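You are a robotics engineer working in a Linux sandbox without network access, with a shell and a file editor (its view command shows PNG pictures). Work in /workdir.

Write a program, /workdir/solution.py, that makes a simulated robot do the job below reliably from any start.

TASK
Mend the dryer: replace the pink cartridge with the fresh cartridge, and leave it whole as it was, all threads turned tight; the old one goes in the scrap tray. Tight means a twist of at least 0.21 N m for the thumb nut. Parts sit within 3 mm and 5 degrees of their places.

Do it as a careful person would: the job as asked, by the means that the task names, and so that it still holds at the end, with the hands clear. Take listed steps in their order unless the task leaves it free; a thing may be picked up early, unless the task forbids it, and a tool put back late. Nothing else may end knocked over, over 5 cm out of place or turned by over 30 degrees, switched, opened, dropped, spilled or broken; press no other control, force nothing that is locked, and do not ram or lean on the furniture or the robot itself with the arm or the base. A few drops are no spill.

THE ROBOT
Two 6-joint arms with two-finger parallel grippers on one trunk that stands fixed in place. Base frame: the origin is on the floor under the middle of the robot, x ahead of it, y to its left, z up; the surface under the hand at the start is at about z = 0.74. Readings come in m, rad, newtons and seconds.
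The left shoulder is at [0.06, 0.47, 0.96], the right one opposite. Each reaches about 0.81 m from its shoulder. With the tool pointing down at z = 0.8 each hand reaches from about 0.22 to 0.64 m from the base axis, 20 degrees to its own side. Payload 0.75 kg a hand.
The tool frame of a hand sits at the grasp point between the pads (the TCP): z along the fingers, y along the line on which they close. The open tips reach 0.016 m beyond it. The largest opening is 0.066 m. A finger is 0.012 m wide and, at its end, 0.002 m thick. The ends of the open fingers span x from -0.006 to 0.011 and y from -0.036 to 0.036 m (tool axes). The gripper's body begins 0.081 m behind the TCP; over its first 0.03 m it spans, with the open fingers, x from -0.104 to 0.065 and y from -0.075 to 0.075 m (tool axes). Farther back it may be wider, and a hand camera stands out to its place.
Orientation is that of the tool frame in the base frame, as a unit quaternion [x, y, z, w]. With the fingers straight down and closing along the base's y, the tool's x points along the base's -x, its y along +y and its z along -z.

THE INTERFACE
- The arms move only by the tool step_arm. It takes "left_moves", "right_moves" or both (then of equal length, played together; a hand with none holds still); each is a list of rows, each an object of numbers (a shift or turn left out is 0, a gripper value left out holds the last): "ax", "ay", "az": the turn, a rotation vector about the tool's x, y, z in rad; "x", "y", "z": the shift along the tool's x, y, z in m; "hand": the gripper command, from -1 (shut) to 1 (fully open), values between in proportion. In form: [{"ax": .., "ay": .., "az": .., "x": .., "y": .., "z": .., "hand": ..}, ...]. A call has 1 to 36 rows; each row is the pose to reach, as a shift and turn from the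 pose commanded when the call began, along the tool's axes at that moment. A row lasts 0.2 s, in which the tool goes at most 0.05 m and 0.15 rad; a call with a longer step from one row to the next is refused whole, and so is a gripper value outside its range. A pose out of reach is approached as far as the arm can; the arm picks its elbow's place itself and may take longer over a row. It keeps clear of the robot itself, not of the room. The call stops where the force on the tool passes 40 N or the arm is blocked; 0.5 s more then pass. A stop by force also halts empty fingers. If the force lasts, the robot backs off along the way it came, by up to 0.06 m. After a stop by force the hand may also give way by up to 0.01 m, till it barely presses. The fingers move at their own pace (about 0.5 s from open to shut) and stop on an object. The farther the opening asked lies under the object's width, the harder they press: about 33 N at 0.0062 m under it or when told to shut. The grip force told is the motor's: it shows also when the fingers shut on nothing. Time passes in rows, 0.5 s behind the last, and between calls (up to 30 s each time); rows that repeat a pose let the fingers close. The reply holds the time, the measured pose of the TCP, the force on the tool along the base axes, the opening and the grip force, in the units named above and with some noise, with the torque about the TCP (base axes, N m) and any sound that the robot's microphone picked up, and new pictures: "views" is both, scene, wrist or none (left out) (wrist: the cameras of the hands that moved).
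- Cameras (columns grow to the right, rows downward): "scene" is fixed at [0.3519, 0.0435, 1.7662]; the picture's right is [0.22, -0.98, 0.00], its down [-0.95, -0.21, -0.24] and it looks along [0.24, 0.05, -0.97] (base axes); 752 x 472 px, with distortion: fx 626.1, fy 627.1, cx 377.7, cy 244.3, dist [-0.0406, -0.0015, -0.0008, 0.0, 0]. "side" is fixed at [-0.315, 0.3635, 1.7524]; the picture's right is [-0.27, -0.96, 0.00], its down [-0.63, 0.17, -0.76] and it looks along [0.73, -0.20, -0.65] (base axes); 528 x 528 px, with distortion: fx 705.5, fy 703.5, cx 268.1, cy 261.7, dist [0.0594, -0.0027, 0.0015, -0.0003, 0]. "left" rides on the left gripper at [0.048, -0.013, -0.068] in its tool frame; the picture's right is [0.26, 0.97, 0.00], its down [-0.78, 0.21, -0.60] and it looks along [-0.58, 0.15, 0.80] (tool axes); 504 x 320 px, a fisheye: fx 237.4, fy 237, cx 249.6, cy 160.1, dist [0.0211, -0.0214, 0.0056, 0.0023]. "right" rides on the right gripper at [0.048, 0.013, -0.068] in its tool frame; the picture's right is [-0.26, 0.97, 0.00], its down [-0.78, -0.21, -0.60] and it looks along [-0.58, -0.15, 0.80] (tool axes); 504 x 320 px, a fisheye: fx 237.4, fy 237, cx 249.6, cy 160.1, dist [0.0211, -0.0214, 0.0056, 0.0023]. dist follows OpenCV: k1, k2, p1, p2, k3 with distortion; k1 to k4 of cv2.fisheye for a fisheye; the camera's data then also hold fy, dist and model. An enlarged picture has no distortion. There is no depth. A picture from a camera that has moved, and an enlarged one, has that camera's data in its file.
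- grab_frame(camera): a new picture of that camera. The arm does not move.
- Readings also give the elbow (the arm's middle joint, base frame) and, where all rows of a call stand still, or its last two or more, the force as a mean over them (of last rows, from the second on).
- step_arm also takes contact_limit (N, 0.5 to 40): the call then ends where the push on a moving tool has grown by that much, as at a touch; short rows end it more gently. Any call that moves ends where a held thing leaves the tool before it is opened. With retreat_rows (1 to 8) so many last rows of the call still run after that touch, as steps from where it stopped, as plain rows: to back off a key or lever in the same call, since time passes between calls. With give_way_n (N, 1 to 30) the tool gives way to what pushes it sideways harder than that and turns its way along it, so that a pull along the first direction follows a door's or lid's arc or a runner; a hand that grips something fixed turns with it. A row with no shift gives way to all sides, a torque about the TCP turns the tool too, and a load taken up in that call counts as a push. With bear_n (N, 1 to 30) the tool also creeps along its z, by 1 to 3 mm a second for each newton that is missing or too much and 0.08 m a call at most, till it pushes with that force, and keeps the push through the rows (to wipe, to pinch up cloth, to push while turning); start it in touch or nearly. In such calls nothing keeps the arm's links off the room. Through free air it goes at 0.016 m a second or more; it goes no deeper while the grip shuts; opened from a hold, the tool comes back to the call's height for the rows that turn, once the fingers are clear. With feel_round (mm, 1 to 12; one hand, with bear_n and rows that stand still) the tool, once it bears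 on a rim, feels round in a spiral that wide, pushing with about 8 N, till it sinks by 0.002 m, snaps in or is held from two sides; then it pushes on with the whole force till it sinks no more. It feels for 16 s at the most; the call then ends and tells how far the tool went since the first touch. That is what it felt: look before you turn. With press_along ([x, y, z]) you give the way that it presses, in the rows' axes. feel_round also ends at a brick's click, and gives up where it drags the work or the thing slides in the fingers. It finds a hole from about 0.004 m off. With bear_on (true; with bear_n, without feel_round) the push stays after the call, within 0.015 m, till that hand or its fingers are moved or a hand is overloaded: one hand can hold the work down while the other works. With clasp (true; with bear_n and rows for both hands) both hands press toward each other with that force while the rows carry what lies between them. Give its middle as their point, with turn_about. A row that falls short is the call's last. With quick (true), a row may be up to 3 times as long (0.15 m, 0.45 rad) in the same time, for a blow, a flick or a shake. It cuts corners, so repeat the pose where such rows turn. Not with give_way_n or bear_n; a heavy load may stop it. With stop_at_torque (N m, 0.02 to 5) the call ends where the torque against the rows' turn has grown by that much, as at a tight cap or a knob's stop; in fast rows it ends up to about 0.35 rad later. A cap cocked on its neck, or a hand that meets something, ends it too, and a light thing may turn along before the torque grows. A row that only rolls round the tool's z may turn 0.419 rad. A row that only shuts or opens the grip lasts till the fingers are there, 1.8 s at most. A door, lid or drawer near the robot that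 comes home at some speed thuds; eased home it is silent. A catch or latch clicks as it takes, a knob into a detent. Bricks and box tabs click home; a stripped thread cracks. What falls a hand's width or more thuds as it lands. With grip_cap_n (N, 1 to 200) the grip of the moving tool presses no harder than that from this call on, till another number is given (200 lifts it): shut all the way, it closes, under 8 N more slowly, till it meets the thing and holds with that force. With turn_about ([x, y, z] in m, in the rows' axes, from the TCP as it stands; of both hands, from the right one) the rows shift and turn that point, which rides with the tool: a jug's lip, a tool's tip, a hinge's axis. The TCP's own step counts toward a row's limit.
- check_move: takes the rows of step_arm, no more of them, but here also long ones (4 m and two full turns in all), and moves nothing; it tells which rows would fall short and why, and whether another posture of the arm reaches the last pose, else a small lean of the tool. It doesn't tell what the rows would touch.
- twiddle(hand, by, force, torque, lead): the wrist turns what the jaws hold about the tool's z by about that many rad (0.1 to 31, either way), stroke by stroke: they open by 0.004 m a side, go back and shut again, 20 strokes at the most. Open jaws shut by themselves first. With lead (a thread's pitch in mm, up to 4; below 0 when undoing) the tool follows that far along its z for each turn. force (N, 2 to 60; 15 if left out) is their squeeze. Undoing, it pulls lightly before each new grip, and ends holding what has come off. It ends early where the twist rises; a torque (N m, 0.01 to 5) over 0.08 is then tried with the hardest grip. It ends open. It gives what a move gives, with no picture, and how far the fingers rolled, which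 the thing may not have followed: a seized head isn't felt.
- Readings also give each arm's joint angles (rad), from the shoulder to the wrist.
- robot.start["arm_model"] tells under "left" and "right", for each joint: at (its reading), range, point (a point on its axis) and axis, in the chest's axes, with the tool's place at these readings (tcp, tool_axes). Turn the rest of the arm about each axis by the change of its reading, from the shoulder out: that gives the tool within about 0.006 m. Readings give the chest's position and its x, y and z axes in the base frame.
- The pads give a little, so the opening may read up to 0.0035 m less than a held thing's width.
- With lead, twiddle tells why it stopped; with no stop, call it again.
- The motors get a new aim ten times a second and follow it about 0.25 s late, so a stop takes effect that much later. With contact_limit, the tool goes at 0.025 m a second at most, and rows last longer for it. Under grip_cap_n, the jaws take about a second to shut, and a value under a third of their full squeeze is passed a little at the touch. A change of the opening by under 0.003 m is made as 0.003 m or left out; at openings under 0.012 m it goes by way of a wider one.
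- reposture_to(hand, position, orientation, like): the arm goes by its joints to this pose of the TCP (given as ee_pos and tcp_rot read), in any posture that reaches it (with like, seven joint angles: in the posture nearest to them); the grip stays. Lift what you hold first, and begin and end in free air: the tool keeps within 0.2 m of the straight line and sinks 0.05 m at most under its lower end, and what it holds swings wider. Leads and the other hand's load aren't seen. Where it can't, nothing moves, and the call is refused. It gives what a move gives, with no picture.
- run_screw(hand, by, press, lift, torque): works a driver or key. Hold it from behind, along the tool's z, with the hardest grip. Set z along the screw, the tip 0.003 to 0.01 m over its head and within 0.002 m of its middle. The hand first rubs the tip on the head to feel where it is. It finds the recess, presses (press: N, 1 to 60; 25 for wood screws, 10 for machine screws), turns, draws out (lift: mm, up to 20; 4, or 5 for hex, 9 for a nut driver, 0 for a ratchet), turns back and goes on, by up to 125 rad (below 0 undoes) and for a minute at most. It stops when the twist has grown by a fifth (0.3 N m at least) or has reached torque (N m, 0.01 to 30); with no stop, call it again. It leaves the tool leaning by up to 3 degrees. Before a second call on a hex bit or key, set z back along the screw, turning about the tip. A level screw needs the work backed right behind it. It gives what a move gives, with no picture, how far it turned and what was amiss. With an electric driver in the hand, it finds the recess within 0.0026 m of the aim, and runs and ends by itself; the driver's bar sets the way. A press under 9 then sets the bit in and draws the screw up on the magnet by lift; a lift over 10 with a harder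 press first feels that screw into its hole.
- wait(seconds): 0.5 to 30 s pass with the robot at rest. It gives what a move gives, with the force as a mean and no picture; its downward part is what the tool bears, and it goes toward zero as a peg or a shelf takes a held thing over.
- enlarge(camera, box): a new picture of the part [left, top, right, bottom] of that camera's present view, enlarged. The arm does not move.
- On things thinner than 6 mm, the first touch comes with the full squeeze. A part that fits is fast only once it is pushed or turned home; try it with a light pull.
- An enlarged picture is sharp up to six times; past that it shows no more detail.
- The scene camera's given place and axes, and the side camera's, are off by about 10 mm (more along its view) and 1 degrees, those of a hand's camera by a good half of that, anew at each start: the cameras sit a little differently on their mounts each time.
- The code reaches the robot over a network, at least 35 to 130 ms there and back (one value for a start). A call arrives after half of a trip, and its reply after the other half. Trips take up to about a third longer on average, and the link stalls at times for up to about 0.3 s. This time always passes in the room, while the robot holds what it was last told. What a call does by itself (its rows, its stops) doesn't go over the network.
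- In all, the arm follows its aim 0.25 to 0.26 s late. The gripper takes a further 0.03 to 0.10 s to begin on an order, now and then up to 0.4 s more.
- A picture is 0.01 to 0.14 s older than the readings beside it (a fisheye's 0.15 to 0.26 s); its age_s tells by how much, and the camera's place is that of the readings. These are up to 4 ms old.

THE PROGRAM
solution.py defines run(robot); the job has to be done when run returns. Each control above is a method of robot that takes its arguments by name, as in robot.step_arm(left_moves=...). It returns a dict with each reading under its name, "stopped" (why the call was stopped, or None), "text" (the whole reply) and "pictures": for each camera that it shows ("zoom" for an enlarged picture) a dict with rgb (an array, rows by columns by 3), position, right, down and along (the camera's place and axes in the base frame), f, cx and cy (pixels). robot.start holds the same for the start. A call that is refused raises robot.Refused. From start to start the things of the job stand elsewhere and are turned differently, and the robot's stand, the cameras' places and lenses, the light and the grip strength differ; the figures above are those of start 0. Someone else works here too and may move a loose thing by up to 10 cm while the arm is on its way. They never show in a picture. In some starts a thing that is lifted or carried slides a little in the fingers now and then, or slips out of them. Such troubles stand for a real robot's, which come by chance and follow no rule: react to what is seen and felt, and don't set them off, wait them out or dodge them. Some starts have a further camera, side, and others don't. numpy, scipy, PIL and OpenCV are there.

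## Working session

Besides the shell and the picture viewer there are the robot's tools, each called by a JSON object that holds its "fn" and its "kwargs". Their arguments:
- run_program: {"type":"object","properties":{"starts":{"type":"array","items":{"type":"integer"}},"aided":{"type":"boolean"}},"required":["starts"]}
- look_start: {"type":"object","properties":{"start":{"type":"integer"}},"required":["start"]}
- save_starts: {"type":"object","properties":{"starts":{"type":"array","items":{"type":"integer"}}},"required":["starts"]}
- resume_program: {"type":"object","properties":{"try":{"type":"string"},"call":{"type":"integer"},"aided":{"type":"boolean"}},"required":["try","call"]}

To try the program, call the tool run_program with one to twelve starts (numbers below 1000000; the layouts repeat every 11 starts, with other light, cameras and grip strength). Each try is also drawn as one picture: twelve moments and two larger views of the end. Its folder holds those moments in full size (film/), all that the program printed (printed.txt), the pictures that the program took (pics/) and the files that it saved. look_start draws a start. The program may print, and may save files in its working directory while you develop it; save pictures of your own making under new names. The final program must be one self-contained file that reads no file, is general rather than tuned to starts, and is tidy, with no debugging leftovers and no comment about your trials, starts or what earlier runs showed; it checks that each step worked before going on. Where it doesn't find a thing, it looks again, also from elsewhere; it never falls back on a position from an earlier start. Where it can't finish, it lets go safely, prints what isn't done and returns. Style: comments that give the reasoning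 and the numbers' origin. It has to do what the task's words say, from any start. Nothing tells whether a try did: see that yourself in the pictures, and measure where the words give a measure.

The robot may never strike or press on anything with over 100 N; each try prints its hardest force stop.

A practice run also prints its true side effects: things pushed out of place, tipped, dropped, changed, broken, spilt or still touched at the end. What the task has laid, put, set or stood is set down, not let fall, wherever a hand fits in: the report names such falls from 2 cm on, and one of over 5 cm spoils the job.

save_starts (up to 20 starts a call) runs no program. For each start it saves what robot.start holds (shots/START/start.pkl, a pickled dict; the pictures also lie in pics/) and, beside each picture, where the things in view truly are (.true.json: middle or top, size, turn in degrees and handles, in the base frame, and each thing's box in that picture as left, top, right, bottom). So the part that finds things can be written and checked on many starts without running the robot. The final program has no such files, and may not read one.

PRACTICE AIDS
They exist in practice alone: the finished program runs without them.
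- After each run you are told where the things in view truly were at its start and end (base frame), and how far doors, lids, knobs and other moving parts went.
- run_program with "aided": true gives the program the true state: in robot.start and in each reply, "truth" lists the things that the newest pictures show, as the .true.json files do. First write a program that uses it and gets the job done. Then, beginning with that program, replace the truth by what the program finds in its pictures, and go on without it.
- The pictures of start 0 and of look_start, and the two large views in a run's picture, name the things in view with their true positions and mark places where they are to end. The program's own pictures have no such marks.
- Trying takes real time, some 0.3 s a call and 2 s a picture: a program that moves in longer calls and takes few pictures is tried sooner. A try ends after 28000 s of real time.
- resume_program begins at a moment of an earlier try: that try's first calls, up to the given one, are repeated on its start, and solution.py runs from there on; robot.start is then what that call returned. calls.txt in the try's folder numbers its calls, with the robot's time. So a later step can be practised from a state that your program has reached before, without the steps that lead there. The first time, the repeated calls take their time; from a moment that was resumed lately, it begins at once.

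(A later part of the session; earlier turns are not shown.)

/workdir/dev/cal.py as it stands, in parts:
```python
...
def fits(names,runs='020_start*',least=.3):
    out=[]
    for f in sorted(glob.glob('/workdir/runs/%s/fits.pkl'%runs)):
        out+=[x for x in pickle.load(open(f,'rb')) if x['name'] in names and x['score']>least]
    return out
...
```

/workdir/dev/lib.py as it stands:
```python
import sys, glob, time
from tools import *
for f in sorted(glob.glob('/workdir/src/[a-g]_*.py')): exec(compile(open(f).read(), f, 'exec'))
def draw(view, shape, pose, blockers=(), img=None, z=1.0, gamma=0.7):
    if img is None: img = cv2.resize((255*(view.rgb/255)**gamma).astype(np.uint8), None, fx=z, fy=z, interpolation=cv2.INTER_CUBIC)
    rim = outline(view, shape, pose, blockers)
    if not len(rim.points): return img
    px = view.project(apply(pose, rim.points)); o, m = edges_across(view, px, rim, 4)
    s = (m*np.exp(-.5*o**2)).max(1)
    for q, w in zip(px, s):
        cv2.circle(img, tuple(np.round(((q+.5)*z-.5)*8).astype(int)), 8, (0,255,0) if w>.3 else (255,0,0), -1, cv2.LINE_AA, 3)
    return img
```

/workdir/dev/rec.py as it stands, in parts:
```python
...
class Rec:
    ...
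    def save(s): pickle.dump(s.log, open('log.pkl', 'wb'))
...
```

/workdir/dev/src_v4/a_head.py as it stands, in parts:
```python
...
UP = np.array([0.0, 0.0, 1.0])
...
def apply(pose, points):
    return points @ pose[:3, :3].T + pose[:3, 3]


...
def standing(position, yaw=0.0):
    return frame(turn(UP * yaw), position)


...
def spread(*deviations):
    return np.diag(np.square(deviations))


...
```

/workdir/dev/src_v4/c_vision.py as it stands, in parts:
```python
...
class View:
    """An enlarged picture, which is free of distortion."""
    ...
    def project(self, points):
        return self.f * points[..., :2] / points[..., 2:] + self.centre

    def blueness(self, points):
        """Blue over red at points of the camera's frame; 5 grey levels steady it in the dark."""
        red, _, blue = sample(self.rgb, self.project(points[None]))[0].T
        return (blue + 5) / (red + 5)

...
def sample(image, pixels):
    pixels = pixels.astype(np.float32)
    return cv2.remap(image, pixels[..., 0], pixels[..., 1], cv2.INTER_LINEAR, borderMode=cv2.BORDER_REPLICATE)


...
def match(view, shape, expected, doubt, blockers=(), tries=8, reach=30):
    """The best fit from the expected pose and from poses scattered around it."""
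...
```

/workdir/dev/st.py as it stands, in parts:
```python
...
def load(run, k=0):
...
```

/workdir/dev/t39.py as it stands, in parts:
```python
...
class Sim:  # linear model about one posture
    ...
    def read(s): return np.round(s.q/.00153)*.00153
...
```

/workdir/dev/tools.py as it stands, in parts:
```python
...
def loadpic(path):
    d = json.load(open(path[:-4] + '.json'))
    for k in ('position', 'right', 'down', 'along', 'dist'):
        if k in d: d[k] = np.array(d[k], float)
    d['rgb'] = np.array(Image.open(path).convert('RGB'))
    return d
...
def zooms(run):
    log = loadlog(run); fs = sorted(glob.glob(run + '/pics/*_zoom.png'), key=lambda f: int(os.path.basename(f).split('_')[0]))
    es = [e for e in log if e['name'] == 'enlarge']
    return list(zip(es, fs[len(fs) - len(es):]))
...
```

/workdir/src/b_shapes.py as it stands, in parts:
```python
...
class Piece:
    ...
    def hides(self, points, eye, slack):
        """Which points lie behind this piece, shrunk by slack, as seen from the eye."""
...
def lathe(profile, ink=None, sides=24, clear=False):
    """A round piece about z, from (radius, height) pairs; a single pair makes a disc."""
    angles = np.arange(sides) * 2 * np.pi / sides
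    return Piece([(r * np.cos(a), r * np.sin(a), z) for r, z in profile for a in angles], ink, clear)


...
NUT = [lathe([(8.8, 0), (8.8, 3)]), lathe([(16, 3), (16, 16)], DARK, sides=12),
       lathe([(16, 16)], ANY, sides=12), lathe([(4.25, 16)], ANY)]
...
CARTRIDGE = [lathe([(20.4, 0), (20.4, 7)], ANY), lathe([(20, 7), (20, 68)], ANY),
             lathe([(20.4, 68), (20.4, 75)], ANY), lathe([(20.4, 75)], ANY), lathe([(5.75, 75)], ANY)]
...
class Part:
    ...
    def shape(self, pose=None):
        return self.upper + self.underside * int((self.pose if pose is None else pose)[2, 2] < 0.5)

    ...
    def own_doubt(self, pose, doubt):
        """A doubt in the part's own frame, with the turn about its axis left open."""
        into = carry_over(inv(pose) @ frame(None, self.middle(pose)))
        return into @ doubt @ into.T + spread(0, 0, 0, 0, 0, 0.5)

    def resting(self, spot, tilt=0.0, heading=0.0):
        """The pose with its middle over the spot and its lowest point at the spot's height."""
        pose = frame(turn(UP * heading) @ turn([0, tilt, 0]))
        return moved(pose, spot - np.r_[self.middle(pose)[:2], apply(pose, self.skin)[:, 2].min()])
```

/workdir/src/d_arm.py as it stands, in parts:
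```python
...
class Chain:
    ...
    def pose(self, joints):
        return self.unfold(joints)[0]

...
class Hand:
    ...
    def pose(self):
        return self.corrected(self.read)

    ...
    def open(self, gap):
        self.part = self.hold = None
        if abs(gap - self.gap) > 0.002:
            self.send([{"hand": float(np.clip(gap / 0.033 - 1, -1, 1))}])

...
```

{"fn": "run_program", "kwargs": {"starts": [14,15,17,18,19,20,21,22,23,24,27,33]}}

```text
start 14: the program ran to its end; ended at 792 s after 511 calls; force stops 0; side effects: none; picture: runs/032_start14/film.png
truly, at the start (base frame, m): fresh cartridge middle [0.384, 0.252, 0.777], turned -173.0 degrees; clear jacket middle [0.45, 0.335, 0.809], turned -45.0 degrees; dryer lid middle [0.45, 0.335, 0.862], turned -45.0 degrees; thumb nut middle [0.45, 0.335, 0.884], turned -45.0 degrees; pink cartridge middle [0.45, 0.335, 0.808], turned -45.0 degrees; gel tray top [0.346, 0.027, 0.744], turned -31.0 degrees; scrap tray middle [0.346, 0.027, 0.757], turned -31.0 degrees; leaflet middle [0.581, 0.511, 0.873], turned -30.0 degrees
truly, at the end (base frame, m): fresh cartridge middle [0.451, 0.334, 0.808], turned -68.0 degrees; clear jacket middle [0.451, 0.334, 0.809], turned -29.0 degrees; dryer lid middle [0.451, 0.335, 0.862], turned -40.0 degrees; thumb nut middle [0.45, 0.335, 0.884], turned -145.0 degrees; pink cartridge middle [0.347, 0.029, 0.781], turned -114.0 degrees; gel tray top [0.346, 0.027, 0.744], turned -31.0 degrees; safety goggles middle [0.344, 0.837, 0.777], turned -30.0 degrees; leaflet middle [0.581, 0.511, 0.873], turned -30.0 degrees
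cpu 150

start 15: the program ran to its end; ended at 797 s after 508 calls; force stops 0; side effects: none; picture: runs/032_start15/film.png
truly, at the start (base frame, m): fresh cartridge middle [0.48, 0.187, 0.777], turned -4.0 degrees; clear jacket middle [0.486, 0.299, 0.809], turned -45.0 degrees; dryer lid middle [0.486, 0.299, 0.862], turned -45.0 degrees; thumb nut middle [0.486, 0.299, 0.884], turned -45.0 degrees; pink cartridge middle [0.486, 0.299, 0.808], turned -45.0 degrees; gel tray top [0.504, -0.008, 0.744], turned -64.0 degrees; scrap tray middle [0.504, -0.008, 0.757], turned -64.0 degrees; leaflet middle [0.674, 0.347, 0.873], turned -48.0 degrees; safety goggles middle [0.38, 0.801, 0.777], turned -30.0 degrees
truly, at the end (base frame, m): fresh cartridge middle [0.486, 0.299, 0.808], turned 52.0 degrees; clear jacket middle [0.486, 0.298, 0.809], turned -45.0 degrees; dryer lid middle [0.486, 0.299, 0.862], turned -60.0 degrees; thumb nut middle [0.486, 0.299, 0.884], turned -132.0 degrees; pink cartridge middle [0.495, 0.01, 0.781], turned -70.0 degrees; gel tray top [0.504, -0.008, 0.744], turned -64.0 degrees; safety goggles middle [0.38, 0.801, 0.777], turned -30.0 degrees
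cpu 142

start 17: the program ran to its end; ended at 810 s after 536 calls; force stops 0; side effects: none; picture: runs/032_start17/film.png
truly, at the start (base frame, m): fresh cartridge middle [0.598, 0.151, 0.777], turned -13.0 degrees; clear jacket middle [0.486, 0.299, 0.809], turned -45.0 degrees; dryer lid middle [0.486, 0.299, 0.862], turned -45.0 degrees; thumb nut middle [0.486, 0.299, 0.884], turned -45.0 degrees; pink cartridge middle [0.486, 0.299, 0.808], turned -45.0 degrees; gel tray top [0.518, -0.041, 0.744], turned -74.0 degrees; scrap tray middle [0.518, -0.041, 0.757], turned -74.0 degrees
truly, at the end (base frame, m): fresh cartridge middle [0.486, 0.3, 0.808], turned -5.0 degrees; clear jacket middle [0.486, 0.299, 0.809], turned -46.0 degrees; dryer lid middle [0.486, 0.299, 0.862], turned -44.0 degrees; thumb nut middle [0.486, 0.299, 0.884], turned -137.0 degrees; pink cartridge middle [0.498, -0.031, 0.781], turned -42.0 degrees; gel tray top [0.518, -0.041, 0.744], turned -74.0 degrees; safety goggles middle [0.379, 0.801, 0.777], turned -30.0 degrees; leaflet middle [0.599, 0.446, 0.873], turned -35.0 degrees
cpu 157

start 18: the program ran to its end; ended at 797 s after 527 calls; force stops 0; side effects: none; picture: runs/032_start18/film.png
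truly, at the start (base frame, m): fresh cartridge middle [0.597, 0.191, 0.777], turned -87.0 degrees; clear jacket middle [0.556, 0.299, 0.809], turned -45.0 degrees; dryer lid middle [0.556, 0.299, 0.862], turned -45.0 degrees; thumb nut middle [0.556, 0.299, 0.884], turned -45.0 degrees; pink cartridge middle [0.556, 0.299, 0.808], turned -45.0 degrees; gel tray top [0.467, -0.019, 0.744], turned -71.0 degrees; scrap tray middle [0.467, -0.019, 0.757], turned -71.0 degrees
truly, at the end (base frame, m): fresh cartridge middle [0.557, 0.299, 0.808], turned -110.0 degrees; clear jacket middle [0.557, 0.299, 0.809], turned -46.0 degrees; dryer lid middle [0.557, 0.299, 0.862], turned -42.0 degrees; thumb nut middle [0.556, 0.299, 0.884], turned -132.0 degrees; pink cartridge middle [0.455, -0.008, 0.781], turned -76.0 degrees; gel tray top [0.466, -0.019, 0.744], turned -71.0 degrees; safety goggles middle [0.45, 0.801, 0.777], turned -30.0 degrees
cpu 146

start 19: the program ran to its end; ended at 2468 s after 635 calls; force stops 0; side effects: none; picture: runs/032_start19/film.png
truly, at the start (base frame, m): fresh cartridge middle [0.6, 0.138, 0.777], turned 135.0 degrees; clear jacket middle [0.521, 0.264, 0.809], turned -45.0 degrees; dryer lid middle [0.521, 0.264, 0.862], turned -45.0 degrees; thumb nut middle [0.521, 0.264, 0.884], turned -45.0 degrees; pink cartridge middle [0.521, 0.264, 0.808], turned -45.0 degrees; gel tray top [0.404, 0.055, 0.744], turned -47.0 degrees; scrap tray middle [0.404, 0.055, 0.757], turned -47.0 degrees
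truly, at the end (base frame, m): fresh cartridge middle [0.6, 0.138, 0.777], turned 135.0 degrees; clear jacket middle [0.521, 0.264, 0.809], turned -45.0 degrees; dryer lid middle [0.521, 0.264, 0.862], turned -45.0 degrees; thumb nut middle [0.521, 0.264, 0.884], turned -45.0 degrees; pink cartridge middle [0.521, 0.264, 0.808], turned -45.0 degrees; gel tray top [0.404, 0.055, 0.744], turned -47.0 degrees; leaflet middle [0.659, 0.371, 0.873], turned -44.0 degrees; safety goggles middle [0.415, 0.766, 0.777], turned -30.0 degrees; scrap tray middle [0.404, 0.055, 0.757], turned -47.0 degrees
Trying again: the nut is not where it was
Trying again: the nut is not where it was
Trying again: the nut is not where it was
Trying again: the nut is not where it was
Trying again: the nut is not where it was
Trying again: the nut is not where it was
Trying again: the nut is not where it was
Not done: the nut would not go to the table
cpu 1440

start 20: the program ran to its end; ended at 1000 s after 644 calls; force stops 0; side effects: none; picture: runs/032_start20/film.png
truly, at the start (base frame, m): fresh cartridge middle [0.525, 0.191, 0.777], turned 134.0 degrees; clear jacket middle [0.486, 0.299, 0.809], turned -45.0 degrees; dryer lid middle [0.486, 0.299, 0.862], turned -45.0 degrees; thumb nut middle [0.486, 0.299, 0.884], turned -45.0 degrees; pink cartridge middle [0.486, 0.299, 0.808], turned -45.0 degrees; gel tray top [0.437, -0.027, 0.744], turned -74.0 degrees; scrap tray middle [0.437, -0.027, 0.757], turned -74.0 degrees
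truly, at the end (base frame, m): fresh cartridge middle [0.486, 0.3, 0.808], turned 160.0 degrees; clear jacket middle [0.487, 0.299, 0.809], turned -44.0 degrees; dryer lid middle [0.486, 0.3, 0.862], turned -43.0 degrees; thumb nut middle [0.486, 0.299, 0.884], turned -142.0 degrees; pink cartridge middle [0.421, -0.015, 0.781], turned -78.0 degrees; gel tray top [0.437, -0.027, 0.744], turned -74.0 degrees; safety goggles middle [0.38, 0.801, 0.777], turned -30.0 degrees
Trying again: the nut lies the other way round
Trying again: the nut lies the other way round
Trying again: the nut lies the other way round
Trying again: the nut lies the other way round
Trying again: the nut lies the other way round
Trying again: the nut lies the other way round
cpu 235

start 21: the program ran to its end; ended at 2525 s after 634 calls; force stops 0; side effects: none; picture: runs/032_start21/film.png
truly, at the start (base frame, m): fresh cartridge middle [0.641, 0.179, 0.777], turned 68.0 degrees; clear jacket middle [0.521, 0.264, 0.809], turned -45.0 degrees; dryer lid middle [0.521, 0.264, 0.862], turned -45.0 degrees; thumb nut middle [0.521, 0.264, 0.884], turned -45.0 degrees; pink cartridge middle [0.521, 0.264, 0.808], turned -45.0 degrees; gel tray top [0.381, 0.04, 0.744], turned -20.0 degrees; scrap tray middle [0.381, 0.04, 0.757], turned -20.0 degrees; leaflet middle [0.653, 0.459, 0.873], turned -56.0 degrees
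truly, at the end (base frame, m): fresh cartridge middle [0.641, 0.179, 0.777], turned 68.0 degrees; clear jacket middle [0.521, 0.264, 0.809], turned -45.0 degrees; dryer lid middle [0.521, 0.264, 0.862], turned -45.0 degrees; thumb nut middle [0.521, 0.264, 0.884], turned -45.0 degrees; pink cartridge middle [0.521, 0.264, 0.808], turned -45.0 degrees; gel tray top [0.381, 0.04, 0.744], turned -20.0 degrees; leaflet middle [0.653, 0.459, 0.873], turned -56.0 degrees; safety goggles middle [0.415, 0.766, 0.777], turned -30.0 degrees
Trying again: the nut is not where it was
Trying again: the nut is not where it was
Trying again: the nut is not where it was
Trying again: the nut is not where it was
Trying again: the nut is not where it was
Trying again: the nut is not where it was
Trying again: the nut is not where it was
Not done: the nut would not go to the table
cpu 1574

start 22: the program ran to its end; ended at 1727 s after 925 calls; force stops 0; side effects: none; picture: runs/032_start22/film.png
truly, at the start (base frame, m): fresh cartridge middle [0.66, 0.149, 0.777], turned 43.0 degrees; clear jacket middle [0.556, 0.228, 0.809], turned -45.0 degrees; dryer lid middle [0.556, 0.228, 0.862], turned -45.0 degrees; thumb nut middle [0.556, 0.228, 0.884], turned -45.0 degrees; pink cartridge middle [0.556, 0.228, 0.808], turned -45.0 degrees; gel tray top [0.602, -0.074, 0.744], turned -33.0 degrees
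truly, at the end (base frame, m): fresh cartridge middle [0.556, 0.228, 0.808], turned 76.0 degrees; clear jacket middle [0.557, 0.228, 0.809], turned -47.0 degrees; dryer lid middle [0.556, 0.228, 0.862], turned -65.0 degrees; thumb nut middle [0.556, 0.228, 0.884], turned -136.0 degrees; pink cartridge middle [0.603, -0.062, 0.781], turned 2.0 degrees; gel tray top [0.602, -0.074, 0.744], turned -33.0 degrees; safety goggles middle [0.45, 0.73, 0.777], turned -30.0 degrees
Trying again: the lid slipped out
Trying again: the tray has been moved
Trying again: the tray has been moved
Trying again: the tray has been moved
Trying again: the lid slipped out
Trying again: the lid slipped out
cpu 576

start 23: the program ran to its end; ended at 1316 s after 908 calls; force stops 0; side effects: none; picture: runs/032_start23/film.png
truly, at the start (base frame, m): fresh cartridge middle [0.631, 0.107, 0.777], turned 78.0 degrees; clear jacket middle [0.556, 0.228, 0.809], turned -45.0 degrees; dryer lid middle [0.556, 0.228, 0.862], turned -45.0 degrees; thumb nut middle [0.556, 0.228, 0.884], turned -45.0 degrees; pink cartridge middle [0.556, 0.228, 0.808], turned -45.0 degrees; gel tray top [0.458, 0.056, 0.744], turned -7.0 degrees; scrap tray middle [0.458, 0.056, 0.757], turned -7.0 degrees
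truly, at the end (base frame, m): fresh cartridge middle [0.556, 0.228, 0.808], turned -70.0 degrees; clear jacket middle [0.556, 0.229, 0.809], turned -92.0 degrees; dryer lid middle [0.557, 0.229, 0.862], turned -51.0 degrees; thumb nut middle [0.556, 0.228, 0.884], turned -136.0 degrees; pink cartridge middle [0.457, 0.055, 0.781], turned -82.0 degrees; gel tray top [0.458, 0.056, 0.744], turned -7.0 degrees; safety goggles middle [0.45, 0.73, 0.777], turned -30.0 degrees
Trying again: the nut is not where it was
Trying again: the jacket slipped out
Trying again: the fresh cartridge does not go onto the rod
Trying again: the left arm was stopped: stopped in row 2 (left hand): the arm was blocked; the commanded pose is now the measured one
While getting clear: nothing bears the fresh cartridge
While getting clear: nothing bears the fresh cartridge
While getting clear: nothing bears the fresh cartridge
cpu 281

start 24: the program ran to its end; ended at 2157 s after 566 calls; force stops 0; side effects: none; picture: runs/032_start24/film.png
truly, at the start (base frame, m): fresh cartridge middle [0.654, 0.14, 0.777], turned -158.0 degrees; clear jacket middle [0.556, 0.229, 0.809], turned -45.0 degrees; dryer lid middle [0.556, 0.229, 0.862], turned -45.0 degrees; thumb nut middle [0.556, 0.229, 0.884], turned -45.0 degrees; pink cartridge middle [0.556, 0.229, 0.808], turned -45.0 degrees; gel tray top [0.596, -0.128, 0.744], turned -65.0 degrees
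truly, at the end (base frame, m): fresh cartridge middle [0.654, 0.14, 0.777], turned -158.0 degrees; clear jacket middle [0.556, 0.229, 0.809], turned -45.0 degrees; dryer lid middle [0.556, 0.229, 0.862], turned -45.0 degrees; thumb nut middle [0.556, 0.229, 0.884], turned -45.0 degrees; pink cartridge middle [0.556, 0.229, 0.808], turned -45.0 degrees; gel tray top [0.596, -0.128, 0.744], turned -65.0 degrees; safety goggles middle [0.45, 0.731, 0.777], turned -30.0 degrees; scrap tray middle [0.596, -0.128, 0.757], turned -65.0 degrees
Trying again: no hand can take the nut where it has to go
Trying again: the nut is not where it was
Trying again: no hand can take the nut where it has to go
Trying again: the nut is not where it was
Trying again: the nut is not where it was
Trying again: the nut is not where it was
Trying again: the nut is not where it was
Not done: the nut would not go to the table
cpu 1276

start 27: the program ran to its end; ended at 496 s after 274 calls; force stops 0; side effects: none; picture: runs/032_start27/film.png
truly, at the start (base frame, m): fresh cartridge middle [0.69, 0.166, 0.777], turned -118.0 degrees; clear jacket middle [0.556, 0.228, 0.809], turned -45.0 degrees; dryer lid middle [0.556, 0.228, 0.862], turned -45.0 degrees; thumb nut middle [0.556, 0.228, 0.884], turned -45.0 degrees; pink cartridge middle [0.556, 0.228, 0.808], turned -45.0 degrees; gel tray top [0.496, -0.007, 0.744], turned 160.0 degrees; scrap tray middle [0.496, -0.007, 0.757], turned 160.0 degrees
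truly, at the end (base frame, m): fresh cartridge middle [0.726, 0.073, 0.759], turned -134.0 degrees; clear jacket middle [0.382, 0.399, 0.785], turned -31.0 degrees; dryer lid middle [0.522, 0.359, 0.754], turned -5.0 degrees; thumb nut middle [0.423, 0.278, 0.748], turned 45.0 degrees; pink cartridge middle [0.482, 0.015, 0.781], turned -66.0 degrees; gel tray top [0.496, -0.007, 0.744], turned 160.0 degrees; safety goggles middle [0.45, 0.73, 0.777], turned -30.0 degrees
Trying again: no hand can take the fresh cartridge where it has to go
Trying again: no hand can take the fresh cartridge where it has to go
Trying again: no hand can take the fresh cartridge where it has to go
Trying again: no hand can take the fresh cartridge where it has to go
Trying again: no hand can take the fresh cartridge where it has to go
Trying again: no hand can take the fresh cartridge where it has to go
Trying again: no hand can take the fresh cartridge where it has to go
Not done: the fresh cartridge would not go to the rod
cpu 168

start 33: the program ran to its end; ended at 1149 s after 720 calls; force stops 0; side effects: none; picture: runs/032_start33/film.png
truly, at the start (base frame, m): fresh cartridge middle [0.66, 0.149, 0.777], turned 43.0 degrees; clear jacket middle [0.556, 0.228, 0.809], turned -45.0 degrees; dryer lid middle [0.556, 0.228, 0.862], turned -45.0 degrees; thumb nut middle [0.556, 0.228, 0.884], turned -45.0 degrees; pink cartridge middle [0.556, 0.228, 0.808], turned -45.0 degrees; gel tray top [0.602, -0.074, 0.744], turned -33.0 degrees; scrap tray middle [0.602, -0.074, 0.757], turned -33.0 degrees
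truly, at the end (base frame, m): fresh cartridge middle [0.556, 0.229, 0.808], turned 75.0 degrees; clear jacket middle [0.557, 0.228, 0.809], turned -45.0 degrees; dryer lid middle [0.557, 0.228, 0.862], turned -61.0 degrees; thumb nut middle [0.556, 0.228, 0.884], turned -159.0 degrees; pink cartridge middle [0.6, -0.086, 0.781], turned -46.0 degrees; gel tray top [0.602, -0.074, 0.744], turned -33.0 degrees; safety goggles middle [0.45, 0.73, 0.777], turned -30.0 degrees
Trying again: the lid is not where it was
cpu 269
```

```bash
cd /workdir; for r in 19 21 24; do echo == $r; head -22 runs/032_start$r/out.txt | cut -c1-170; done
```

```text
== 19
      [5] fit fingers 0.68 [ 3.1 -3.5 -2.2  0.1]
      [8] fit dryer 0.51 [11.9 -7.2 -3.3  3.3]
      [8] fit dryer 0.46 [11.9 -7.2 -3.3  3.3]
[9 t24] bring nut table
    [9] plan -> Leg(1.53 left lean 0 table[400. 360. 740.])  (3s)
[9 t24] pick nut left lean 0
      [13] fit base 0.71 [ 0.3  0.8 -0.2  0.2]
    [13] sight_dryer -> True err [-1.05 -0.52 -0.66 -2.97 -1.53  0.81] 
      [13] fit nut 0.64 [ 0.  -0.3  0.4  1.1]
Trying again: the nut lies the other way round
[13 t34] get_clear L nut
[14 t36] get_clear R nut
[14 t36] search nut
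      [17] spot nut 0.36 [554. 330. 753.] tilt 90
      [18] spot nut 0.43 [598. 134. 750.] tilt 34
    [18] search -> False rod [522. 267. 889.] tilt 0  (46s)
    [18] plan -> Leg(1.53 left lean 0 table[400. 360. 740.])  
[18 t52] pick nut left lean 0
      [22] fit base 0.71 [0.5 0.9 0.  0.2]
    [22] sight_dryer -> True err [-1.21 -0.4  -0.49 -3.04 -1.49  0.74] 
      [22] fit nut 0.61 [ 0.2 -3.3  4.3  0.9]
Trying again: the nut lies the other way round
== 21
      [5] fit fingers 0.78 [-4.2  0.6  3.6  0.2]
      [8] fit dryer 0.59 [ 6.  10.5  6.2  0.7]
      [8] fit dryer 0.54 [ 6.  10.5  6.2  0.7]
[9 t19] bring nut table
    [9] plan -> Leg(1.30 left lean 0 table[460. 400. 740.])  
[9 t19] pick nut left lean 0
      [13] fit base 0.72 [ 0.8  0.1 -0.   0.2]
    [13] sight_dryer -> True err [-1.45 -1.63 -1.06  0.75  0.21  0.15] 
      [13] fit nut 0.68 [0.1 0.  0.2 0.8]
Trying again: the nut lies the other way round
[13 t30] get_clear L nut
[14 t32] get_clear R nut
[14 t32] search nut
      [17] spot nut 0.06 [640. 169. 748.] tilt 24
      [18] spot nut 0.22 [344. 841. 755.] tilt 87
      [19] spot nut 0.16 [318. 885. 760.] tilt 88
      [20] spot nut 0.05 [170. 430. 751.] tilt 97
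      [21] spot nut 0.16 [171.   0. 758.] tilt 89
      [22] spot nut 0.14 [290. 885. 777.] tilt 95
    [22] search -> False rod [519. 260. 889.] tilt 0  (53s)
    [22] plan -> Leg(1.30 left lean 0 table[460. 400. 740.])  
[22 t38] pick nut left lean 0
== 24
      [5] fit fingers 0.74 [ 4.6 -5.4  6.5  0.1]
      [8] fit dryer 0.47 [-25.8  -1.4  -1.9   4. ]
      [8] fit dryer 0.41 [-25.8  -1.4  -1.9   4. ]
[9 t19] bring nut table
    [9] plan -> Leg(1.43 left lean 0 table[420. 180. 740.])  
[9 t19] pick nut left lean 0
      [13] fit base 0.67 [-0.3  1.1 -0.7  0.3]
    [13] sight_dryer -> True err [-1.35  0.83 -1.9   2.75 -3.24  0.79] 
      [13] fit nut 0.57 [-0.2 -0.6  0.5  1.2]
Trying again: the nut lies the other way round
[13 t31] get_clear L nut
[14 t34] get_clear R nut
[14 t34] search nut
      [18] spot nut 0.66 [561. 322. 744.] tilt 21
      [19] spot nut 0.45 [655. 134. 751.] tilt 33
      [20] spot nut 0.06 [676. 143. 756.] tilt 90
      [21] spot nut 0.03 [642. 151. 754.] tilt 90
      [22] spot nut 0.14 [ 176. -289.  742.] tilt 85
      [23] spot nut 0.26 [ 219. -335.  770.] tilt 90
    [23] search -> False rod [555. 233. 889.] tilt 0  (56s)
    [23] plan -> Leg(1.43 left lean 0 table[420. 180. 740.])  
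[23 t49] pick nut left lean 0
```

```bash
cd /workdir/dev; cat m.py z.py; cat > t59.py <<'E'
from lib import *
from PIL import Image
ims=[]
for run,n in (('032_start19',13),('032_start21',13),('032_start24',13),('032_start20',13),('032_start14',13),('032_start15',13)):
    r='/workdir/runs/'+run; F=[f for f in pickle.load(open(r+'/fits.pkl','rb')) if f['name']=='nut'][0]; n=F['n']
    f=[f for e,f in zooms(r) if e['n']==n][0]; v=View(loadpic(f)); pose=F['pose']
    rings = lathe([(6.7, 1), (6.7, 18)]).points; rings = rings[~NUT[1].hides(rings, inv(pose)[:3, 3], 0)]
    px=v.project(apply(pose,rings)); print(run,len(rings),np.round(v.blueness(apply(pose,rings))[::3],2),sample(v.rgb,px[None])[0].mean(0).round(0))
    c=px.mean(0).astype(int); ims.append(cv2.resize(v.rgb[max(0,c[1]-70):c[1]+70,c[0]-70:c[0]+70].astype(np.uint8),(350,350)))
Image.fromarray(np.vstack([np.hstack(ims[:3]),np.hstack(ims[3:])])).save('/workdir/pics/m.png')
E
python3 t59.py
```

```text
from tools import *
import sys
ims=[cv2.imread('/workdir/runs/%s/dbg/%03d.jpg'%(sys.argv[1],int(n)))[...,::-1] for n in sys.argv[2:]]
tile(ims,min(3,len(ims)) if len(ims)!=4 else 2)
# z.py run n...: raw zoom pictures of these calls, tiled
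from tools import *
import sys
Z={e['n']:f for e,f in zooms('/workdir/runs/'+sys.argv[1])}
ims=[(255*(loadpic(Z[int(n)])['rgb']/255)**.75).astype(np.uint8) for n in sys.argv[2:]]
tile(ims,min(3,len(ims)) if len(ims)!=4 else 2)
032_start19 24 [0.31 0.4  0.33 0.41 0.35 0.29 0.36 0.38] [12. 10.  1.]
032_start21 24 [0.31 0.23 0.23 0.28 0.29 0.22 0.33 0.26] [19. 14.  1.]
032_start24 24 [0.32 0.38 0.31 0.32 0.35 0.38 0.37 0.33] [13.  8.  1.]
032_start20 24 [0.49 0.46 0.53 0.45 0.46 0.43 0.5  0.52] [8. 7. 1.]
032_start14 24 [0.37 0.36 0.42 0.42 0.37 0.47 0.4  0.32] [16. 16.  3.]
032_start15 24 [0.52 0.49 0.57 0.53 0.56 0.51 0.52 0.44] [11. 11.  3.]
```

```bash
cd /workdir/dev; cat > t60.py <<'E'
from lib import *
out=[]
for r in sorted(glob.glob('/workdir/runs/0[23]*')):
    if not os.path.exists(r+'/fits.pkl'): continue
    try: Z={e['n']:(e,f) for e,f in zooms(r)}
    except Exception as ex: continue
    for F in pickle.load(open(r+'/fits.pkl','rb')):
        if F['name']!='nut' or F['held'] or F['score']<0.35 or F['n'] not in Z: continue
        e,f=Z[F['n']]; pic=loadpic(f); pose=F['pose']
        class V: rgb=pic['rgb'].astype(np.float32); f=pic['f']; centre=np.array([pic['cx'],pic['cy']])
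        R=np.column_stack([pic['right'],pic['down'],pic['along']]); up=(R@pose[:3,2])[2]
        row=[r[-11:],F['n'],up,F['score']]
        for z in (1,18):
            ring=lathe([(6.7,z)]).points; ring=ring[~NUT[1].hides(ring,inv(pose)[:3,3],0)]
            row.append(np.median(sample(V.rgb,View.project(V,apply(pose,ring))[None])[0],0) if len(ring)>5 else None)
        row.append(np.median(V.rgb.reshape(-1,3),0)); out.append(row)
pickle.dump(out,open('nutcol.pkl','wb'))
E
sed -i '1i import os' t60.py; python3 t60.py; python3 - <<'E'
import pickle,numpy as np,collections
O=pickle.load(open('/workdir/dev/nutcol.pkl','rb')); print(len(O))
for o in O:
    if o[4] is not None: print(o[0],o[1],'up %.2f s %.2f'%(o[2],o[3]),'collar',o[4].round(),'top',None if o[5] is None else o[5].round(),'all',o[6])
by=collections.defaultdict(list)
for o in O:
    if o[5] is not None and o[2]>.9: by[o[0]].append(o)
for k,v in by.items():
    d=[o[5][0]-o[5][2] for o in v]; i=np.argmax(d); print(k,len(v),'R-B med %.0f max %.0f'%(np.median(d),max(d)),v[i][1],v[i][5].round(),v[i][6],end=' ;; ')
E
```

```text
484
/029_start3 454 up -1.00 s 0.56 collar [71. 59.  2.] top None all [71. 94. 71.]
/029_start3 460 up -1.00 s 0.75 collar [66. 63.  2.] top None all [38. 60. 32.]
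/029_start3 479 up -1.00 s 0.55 collar [72. 59.  3.] top None all [63. 87. 62.]
/029_start3 484 up -1.00 s 0.75 collar [62. 58.  2.] top None all [33. 53. 29.]
/029_start3 531 up -0.03 s 0.53 collar [ 87. 118.  97.] top [50. 38.  0.] all [107. 143. 119.]
/029_start3 596 up -1.00 s 0.55 collar [79. 64.  5.] top None all [71. 97. 73.]
/029_start3 600 up -1.00 s 0.74 collar [64. 62.  3.] top None all [43. 67. 38.]
/029_start3 619 up -1.00 s 0.49 collar [75. 62.  6.] top None all [63. 87. 65.]
/029_start3 625 up -1.00 s 0.72 collar [71. 69.  2.] top None all [43. 68. 38.]
/029_start9 535 up -1.00 s 0.36 collar [30. 30. 11.] top None all [101. 123.  89.]
/029_start9 541 up -1.00 s 0.36 collar [32. 32. 11.] top None all [70. 83. 51.]
/029_start9 560 up -1.00 s 0.40 collar [28. 26. 10.] top None all [117. 140. 105.]
/029_start9 566 up -1.00 s 0.43 collar [32. 31. 11.] top None all [68. 81. 50.]
/030_start6 644 up -1.00 s 0.48 collar [58. 41.  3.] top None all [53. 66. 41.]
/030_start6 650 up -1.00 s 0.59 collar [70. 59.  0.] top None all [36. 43. 16.]
/020_start0 3 R-B med 7 max 9 114 [11. 11.  2.] [ 87. 110.  83.] ;; /020_start1 3 R-B med 13 max 14 128 [18. 18.  4.] [102. 127.  91.] ;; /020_start2 3 R-B med 9 max 11 114 [13. 10.  1.] [ 93. 109.  78.] ;; /020_start4 5 R-B med 6 max 7 379 [ 9. 10.  3.] [ 95. 116.  92.] ;; /020_start5 3 R-B med 5 max 6 106 [8. 9. 2.] [100. 129. 103.] ;; /020_start6 3 R-B med 5 max 6 12 [7. 7. 1.] [ 93. 106.  82.] ;; /021_start0 14 R-B med 6 max 10 584 [12. 12.  3.] [ 79. 101.  75.] ;; /021_start1 13 R-B med 12 max 14 639 [24. 26. 10.] [117. 140. 107.] ;; /021_start2 16 R-B med 7 max 14 682 [21. 19.  7.] [104. 120.  87.] ;; /021_start4 14 R-B med 4 max 8 467 [11. 11.  3.] [116. 141. 114.] ;; /021_start5 15 R-B med 3 max 8 741 [10. 11.  2.] [ 85. 111.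  87.] ;; /021_start6 15 R-B med 6 max 8 572 [15. 17.  7.] [101. 112.  90.] ;; 025_start10 15 R-B med 4 max 8 447 [14. 14.  6.] [100. 128. 102.] ;; /025_start3 14 R-B med 0 max 8 105 [11. 14.  3.] [ 94. 128.  96.] ;; /025_start7 14 R-B med 19 max 23 447 [53. 44. 29.] [167. 175. 132.] ;; /025_start8 15 R-B med 5 max 10 417 [10.  9.  0.] [67. 94. 68.] ;; /025_start9 3 R-B med 13 max 19 103 [25. 23.  6.] [115. 138. 102.] ;; /026_start1 2 R-B med 12 max 13 13 [15. 14.  2.] [115. 137. 105.] ;; /026_start3 5 R-B med 6 max 7 100 [ 9. 12.  2.] [ 87. 118.  89.] ;; /026_start7 16 R-B med 19 max 22 426 [36. 30. 14.] [173. 182. 136.] ;; /026_start9 14 R-B med 13 max 17 466 [23. 21.  6.] [109. 131.  97.] ;; 027_start11 15 R-B med 9 max 13 14 [17. 15.  4.] [136. 163. 133.] ;; 027_start12 2 R-B med 0 max 0 20 [2. 5. 1.] [101. 137. 127.] ;; 027_start13 14 R-B med 8 max 14 499 [16. 13.  3.] [60. 75. 43.] ;; 027_start16 18 R-B med 7 max 11 117 [22. 21. 11.] [126. 144. 109.] ;; 028_start10 3 R-B med 6 max 8 106 [11. 11.  3.] [ 93. 119.  93.] ;; /028_start3 2 R-B med 3 max 4 19 [6. 9. 2.] [108. 142. 117.] ;; /028_start7 3 R-B med 17 max 23 104 [31. 24.  8.] [144. 154. 112.] ;; /028_start9 3 R-B med 13 max 17 113 [22. 20.  5.] [107. 129.  95.] ;; 029_start10 3 R-B med 6 max 7 121 [11. 12.  4.] [ 96. 122.  96.] ;; /029_start3 5 R-B med 5 max 74 587 [79. 63.  5.] [40. 64. 41.] ;; /029_start7 16 R-B med 19 max 23 538 [28. 21.  5.] [137. 148. 106.] ;; /029_start9 17 R-B med 13 max 18 107 [22. 20.  4.] [106. 128.  94.] ;; /030_start3 2 R-B med 3 max 3 20 [5. 8. 2.] [103. 135. 112.] ;; /030_start4 2 R-B med 5 max 5 13 [8. 8. 3.] [108. 125. 105.] ;; /030_start6 2 R-B med 6 max 7 13 [8. 7. 1.] [ 98. 112.  87.] ;; /030_start8 16 R-B med 5 max 6 13 [ 8. 11.  2.] [108. 137. 114.] ;; 032_start14 14 R-B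 med 12 max 13 13 [16. 16.  3.] [117. 144. 107.] ;; 032_start15 14 R-B med 6 max 10 393 [13. 12.  3.] [109. 134. 108.] ;; 032_start17 14 R-B med 6 max 10 455 [23. 22. 13.] [118. 129. 106.] ;; 032_start18 15 R-B med 8 max 11 394 [15. 15.  4.] [ 97. 123.  92.] ;; 032_start19 2 R-B med 12 max 12 22 [14. 11.  1.] [113. 126.  95.] ;; 032_start20 27 R-B med 11 max 15 385 [18. 16.  3.] [120. 142. 105.] ;; 032_start21 2 R-B med 17 max 18 13 [19. 14.  1.] [126. 137.  95.] ;; 032_start22 14 R-B med 6 max 11 791 [14. 13.  3.] [ 94. 116.  85.] ;; 032_start23 14 R-B med 5 max 8 820 [11. 12.  3.] [121. 148. 119.] ;; 032_start24 2 R-B med 13 max 14 27 [15.  9.  1.] [ 98. 107.  75.] ;; 032_start27 3 R-B med 11 max 12 13 [14. 12.  2.] [133. 152. 120.] ;; 032_start33 15 R-B med 6 max 9 536 [11. 11.  2.] [ 83. 104.  77.] ;; 
```

```bash
cd /workdir/dev; cat t52.py | head -30; grep -h -B1 -A1 "search ->" ../runs/0{29,30,32}_*/out.txt | grep -c nut; for r in 029_start3 029_start9 029_start7 030_start3 030_start4 030_start6 032_start20; do echo == $r; grep "spot nut\|TRUE.*74[0-9]\]\|TRUE.*75[56]\]" ../runs/$r/out.txt | awk '$4>0.38||/TRUE/' | head -20; done
```

```text
# replay searches offline on saved pictures: t52.py run call part-index
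from st import *
def replay(run,n,verbose=True):
    r='/workdir/runs/'+run; ks=sorted(int(f.split('_')[-1][:-4]) for f in glob.glob(r+'/state_*.pkl')); k=max(i for i,v in enumerate(ks) if v<n)
    j=load(run,k); part=[j.nut,j.lid,j.jacket,j.pink,j.fresh,j.jacket,j.lid,j.nut,j.pink][k]; part.on_rod=False
    Z=[(e,f) for e,f in zooms(r) if e['kw']['camera']=='scene']; full=[(e,f) for e,f in Z if e['kw']['box'][2]-e['kw']['box'][0]>700 and e['n']<n][-1]
    top=Survey(View(loadpic(full[1]),j.survey.view.pose)); j.find_tray(top); spots,cells=j.suspects(part,None,top)
    print(run,n,part.name,[(s[:2]*1e3).round().astype(int).tolist() for s in spots]); return j,part,top,cells
if __name__=='__main__':
    ims=[]
    for run,n in (('029_start10',486),('029_start3',118+10),('029_start7',274),('027_start12',446)):
        j,part,top,cells=replay(run,n); im=top.rgb.astype(np.uint8).copy(); im[...,0]=np.maximum(im[...,0],cells*255); ims.append(im[::-1,::-1])
    tile(ims,2)
    for run,ns in (('029_start9',((529,447,436),(601,368,507))),('029_start3',((448,329,377),(520,345,440),(103,604,281)))):
        j=load(run,7); Z={e['n']:f for e,f in zooms('/workdir/runs/'+run)}
        for n,x,y in ns:
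            view=View(loadpic(Z[n]),j.survey.view.pose); res=[]
            for tilt in j.nut.rests:
                for h in np.arange(24 if 1<tilt<2 else 1)*np.pi/12:
                    s,p=j.try_pose(view,j.nut,j.nut.resting(np.array([x/1e3,y/1e3,.74]),tilt,h),False); res.append((round(s,2),round(np.degrees(tilt)),round(np.degrees(h))))
            print(run,n,sorted(res)[::-1][:6])
70
== 029_start3
      [103] spot nut 0.57 [612. 288. 721.] tilt 1
      [448] spot nut 0.56 [335. 385. 723.] tilt 177
      [474] spot nut 0.55 [339. 395. 722.] tilt 177
      [520] spot nut 0.44 [354. 455. 722.] tilt 92
      [591] spot nut 0.54 [359. 489. 720.] tilt 178
      [614] spot nut 0.53 [360. 492. 720.] tilt 178
== 029_start9
      [529] spot nut 0.44 [456. 441. 740.] tilt 179
      [555] spot nut 0.43 [466. 428. 742.] tilt 179
      [601] spot nut 0.55 [379. 517. 737.] tilt 91
== 029_start7
      [528] spot nut 0.65 [496. 438. 755.] tilt 1
== 030_start3
      [98] spot nut 0.53 [663. 346. 722.] tilt 1
== 030_start4
      [103] spot nut 0.59 [390. 421. 724.] tilt 1
== 030_start6
      [94] spot nut 0.57 [376. 356. 738.] tilt 0
      [638] spot nut 0.60 [379. 282. 737.] tilt 178
      [686] spot nut 0.46 [358. 242. 750.] tilt 92
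      [712] spot nut 0.53 [229.  94. 743.] tilt 1
      [715] spot nut 0.44 [229.  94. 743.] tilt 1
      [718] spot nut 0.41 [227. 100. 722.] tilt 40
== 032_start20
      [389] spot nut 0.56 [378. 422. 752.] tilt 1
      [396] spot nut 0.46 [378. 422. 752.] tilt 1
      [408] spot nut 0.56 [378. 422. 751.] tilt 1
      [420] spot nut 0.56 [378. 422. 751.] tilt 1
      [432] spot nut 0.56 [378. 422. 751.] tilt 1
      [482] spot nut 0.55 [519. 393. 741.] tilt 88
```

```bash
cd /workdir/dev; cat > t61.py <<'E'
from st import *
from PIL import Image
ims=[]
for run,n,x,y,true in (('029_start3',103,604,281,0),('029_start3',448,329,377,180),('029_start3',474,333,388,180),('029_start3',520,345,440,90),('029_start3',591,352,480,180),('029_start9',529,447,436,0),('029_start9',601,368,507,90),('029_start7',528,496,438,0),('030_start3',98,650,338,0),('030_start6',638,379,278,180),('030_start6',686,357,239,90),('030_start6',712,230,93,180),('032_start20',389,378,422,0),('030_start4',103,389,410,0)):
    j=load(run,0); Z={e['n']:f for e,f in zooms('/workdir/runs/'+run)}
    view=View(loadpic(Z[n]),j.survey.view.pose); best={}
    for tilt in j.nut.rests:
        for h in np.arange(24 if 1<tilt<2 else 1)*np.pi/12:
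            p=j.nut.resting(np.array([x/1e3,y/1e3,.74]),tilt,h); c=inv(view.pose)
            fit=match(view,j.nut.shape(p),c@p,j.nut.own_doubt(p,spread(.02,.02,.015,.03,.03,.15)),tries=0,reach=int(view.f*.02))
            k=round(np.degrees(tilt)); 
            if fit.score>best.get(k,(0,))[0]: best[k]=(fit.score,fit.pose)
    s=''
    for k,(sc,pose) in best.items():
        s+=' | %d: %.2f'%(k,sc)
        for z in (1,18):
            ring=lathe([(6.7,z)]).points; ring=ring[~NUT[1].hides(ring,inv(pose)[:3,3],0)]
            if len(ring):
                c=sample(view.rgb,view.project(apply(pose,ring))[None])[0]; s+=' z%d n%d %s %s'%(z,len(ring),np.median(c,0).round().astype(int),np.percentile((c[:,0]-c[:,2])/(np.median(view.rgb[...,1])+30),[25,50,75]).round(2))
    print(run,n,true,np.median(view.rgb[...,1]),s)
    c=view.project(apply(best[0][1],UP*.008)).astype(int); ims.append(cv2.resize(view.rgb[max(0,c[1]-70):c[1]+70,max(0,c[0]-70):c[0]+70].astype(np.uint8),(200,200)))
Image.fromarray(np.vstack([np.hstack(ims[:7]),np.hstack(ims[7:])])).save('/workdir/pics/m.png')
E
python3 t61.py
```

```text
029_start3 103 0 131.0  | 0: 0.57 z18 n24 [11 17  8] [0.02 0.02 0.02] | 90: 0.22 z1 n13 [13 19  9] [0.01 0.02 0.02] z18 n24 [11 17  8] [0.02 0.02 0.02] | 180: 0.45 z1 n24 [11 17  8] [0.02 0.02 0.02]
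029_start3 448 180 144.0  | 0: 0.62 z18 n24 [101  82   2] [0.55 0.56 0.57] | 90: 0.25 z1 n15 [20 27 22] [-0.02 -0.02 -0.01] z18 n24 [69 51  3] [0.02 0.38 0.44] | 180: 0.58 z1 n24 [101  82   3] [0.55 0.57 0.57]
029_start3 474 180 142.0  | 0: 0.61 z18 n24 [99 81  2] [0.55 0.56 0.57] | 90: 0.23 z1 n16 [19 26 21] [-0.02 -0.01 -0.01] z18 n24 [62 48  5] [0.04 0.34 0.5 ] | 180: 0.58 z1 n24 [99 81  2] [0.55 0.56 0.57]
029_start3 520 90 138.0  | 0: 0.11 z18 n24 [22 28 11] [-0.    0.03  0.3 ] | 90: 0.44 z18 n24 [70 71  7] [0.35 0.37 0.38] | 180: 0.14 z1 n24 [20 25 11] [-0.01  0.02  0.09]
029_start3 591 180 136.0  | 0: 0.56 z18 n24 [95 77  1] [0.56 0.57 0.57] | 90: 0.22 z1 n16 [16 22 14] [-0.01  0.01  0.01] z18 n24 [39 31  3] [0.   0.22 0.38] | 180: 0.53 z1 n24 [95 77  1] [0.56 0.57 0.57]
029_start9 529 0 171.0  | 0: 0.56 z18 n24 [42 39 22] [0.1 0.1 0.1] | 90: 0.19 z1 n24 [42 40 23] [0.09 0.1  0.1 ] z18 n11 [43 39 23] [0.1 0.1 0.1] | 180: 0.42 z1 n24 [42 39 23] [0.1 0.1 0.1]
029_start9 601 90 167.0  | 0: 0.28 z18 n24 [22 27  6] [0.07 0.08 0.1 ] | 90: 0.55 z18 n24 [16 26  3] [0.06 0.06 0.07] | 180: 0.18 z1 n24 [22 27  6] [0.07 0.08 0.1 ]
029_start7 528 0 186.0  | 0: 0.65 z18 n24 [57 51 40] [0.08 0.08 0.08] | 90: 0.20 z1 n24 [58 53 41] [0.07 0.08 0.08] z18 n11 [57 52 40] [0.08 0.08 0.08] | 180: 0.53 z1 n24 [57 51 40] [0.08 0.08 0.08]
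030_start3 98 0 133.0  | 0: 0.53 z18 n24 [12 17  7] [0.03 0.03 0.04] | 90: 0.19 z1 n24 [174 180 154] [0.1  0.14 0.14] | 180: 0.42 z1 n24 [12 17  7] [0.03 0.03 0.04]
030_start6 638 180 148.0  | 0: 0.62 z18 n24 [138 111   8] [0.72 0.74 0.75] | 90: 0.24 z18 n24 [34 39 31] [0.01 0.01 0.02] | 180: 0.60 z1 n24 [138 111   8] [0.72 0.74 0.75]
030_start6 686 90 151.0  | 0: 0.22 z18 n24 [33 29  7] [0.03 0.05 0.24] | 90: 0.48 z18 n24 [73 73  9] [0.32 0.38 0.39] | 180: 0.23 z1 n24 [24 27 11] [0.03 0.04 0.08]
030_start6 712 180 160.0  | 0: 0.53 z18 n24 [239 218 168] [0.36 0.37 0.38] | 90: 0.24 z1 n24 [88 94 86] [0.   0.01 0.02] | 180: 0.53 z1 n24 [239 217 168] [0.36 0.37 0.38]
032_start20 389 0 142.0  | 0: 0.56 z18 n24 [28 26 13] [0.08 0.08 0.09] | 90: 0.20 z1 n11 [28 27 14] [0.08 0.08 0.09] z18 n24 [27 26 13] [0.08 0.08 0.08] | 180: 0.35 z1 n24 [28 26 13] [0.08 0.08 0.09]
030_start4 103 0 156.0  | 0: 0.59 z18 n24 [30 31 26] [0.02 0.02 0.03] | 90: 0.19 z1 n15 [31 34 27] [0.02 0.02 0.03] z18 n24 [29 30 24] [0.02 0.03 0.03] | 180: 0.45 z1 n24 [30 31 25] [0.02 0.02 0.03]
```

```bash
cd /workdir/dev; cat > t62.py <<'E'
from lib import *
import re,os
for r in sorted(glob.glob('/workdir/runs/0[23][0-9]_*')):
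    if not os.path.exists(r+'/survey.pkl') or not os.path.exists(r+'/state_9.pkl'): continue
    st=pickle.load(open(r+'/state_9.pkl','rb')); v=View(pickle.load(open(r+'/survey.pkl','rb'))); c=inv(v.pose)
    p=st['parts'][4][0]; fit=match(v,CARTRIDGE,c@p,spread(.01,.01,.002,.01,.01,.2),tries=0,reach=12)
    def m(v,pose):
        pts=apply(pose,np.linspace(.01,.07,20)[:,None]*UP); R,G,B=sample(v.rgb,v.project(pts[None]))[0].T
        return '%.2f %.2f'%(np.percentile(v.blueness(pts),80),np.percentile((R-B)/(np.median(v.rgb[...,1])+30),20))
    s='%s F %s'%(r[-11:],m(v,fit.pose))
    L=re.findall(r'\[(\d+)\] spot pink cartridge (0\.[3-9]\d) \[ *([-\d.]+) +([-\d.]+) +([-\d.]+) *\]',open(r+'/out.txt').read())
    if L:
        n,sc,x,y,z=L[-1]; Z={e['n']:f for e,f in zooms(r)}; w=View(loadpic(Z[int(n)]),v.pose); s+=' P %s'%m(w,c@standing(np.array([float(x),float(y),float(z)-37.5])/1e3))
    print(s,end=' ;; ')
E
python3 t62.py
```

```text
/020_start0 F 0.95 0.05 ;; /020_start1 F 0.92 0.09 ;; /020_start2 F 1.26 -0.17 ;; /020_start5 F 1.32 -0.19 ;; /021_start0 F 0.96 0.05 P 0.86 0.19 ;; /021_start1 F 0.92 0.09 P 0.89 0.14 ;; /021_start2 F 1.26 -0.16 P 0.91 0.12 ;; /021_start5 F 1.32 -0.19 P 0.96 0.05 ;; /026_start1 F 0.92 0.09 P 0.87 0.16 ;; 027_start13 F 1.85 -0.31 P 0.86 0.20 ;; 028_start10 F 1.11 -0.11 ;; /028_start3 F 1.37 -0.40 ;; /028_start7 F 1.13 -0.07 ;; /028_start9 F 0.90 0.14 ;; 029_start10 F 1.12 -0.11 ;; /029_start3 F 1.39 -0.41 ;; /029_start7 F 1.12 -0.07 P 0.86 0.16 ;; /029_start9 F 0.90 0.14 P 0.83 0.20 ;; /030_start3 F 1.38 -0.41 ;; /030_start4 F 1.01 -0.01 ;; /030_start6 F 1.13 -0.13 ;; /030_start8 F 1.01 -0.01 P 0.90 0.13 ;; 032_start14 F 0.95 0.07 P 0.89 0.12 ;; 032_start15 F 1.13 -0.06 P 0.92 0.10 ;; 032_start17 F 1.28 -0.13 P 0.91 0.11 ;; 032_start18 F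 1.18 -0.12 P 0.90 0.13 ;; 032_start19 F 0.91 0.10 ;; 032_start20 F 1.03 -0.02 P 0.84 0.21 ;; 032_start21 F 0.90 0.12 ;; 032_start22 F 1.91 -0.30 P 0.92 0.11 ;; 032_start24 F 1.50 -0.15 ;; 032_start27 F 1.83 -0.42 ;; 032_start33 F 1.05 -0.04 P 0.91 0.12 ;; 
```

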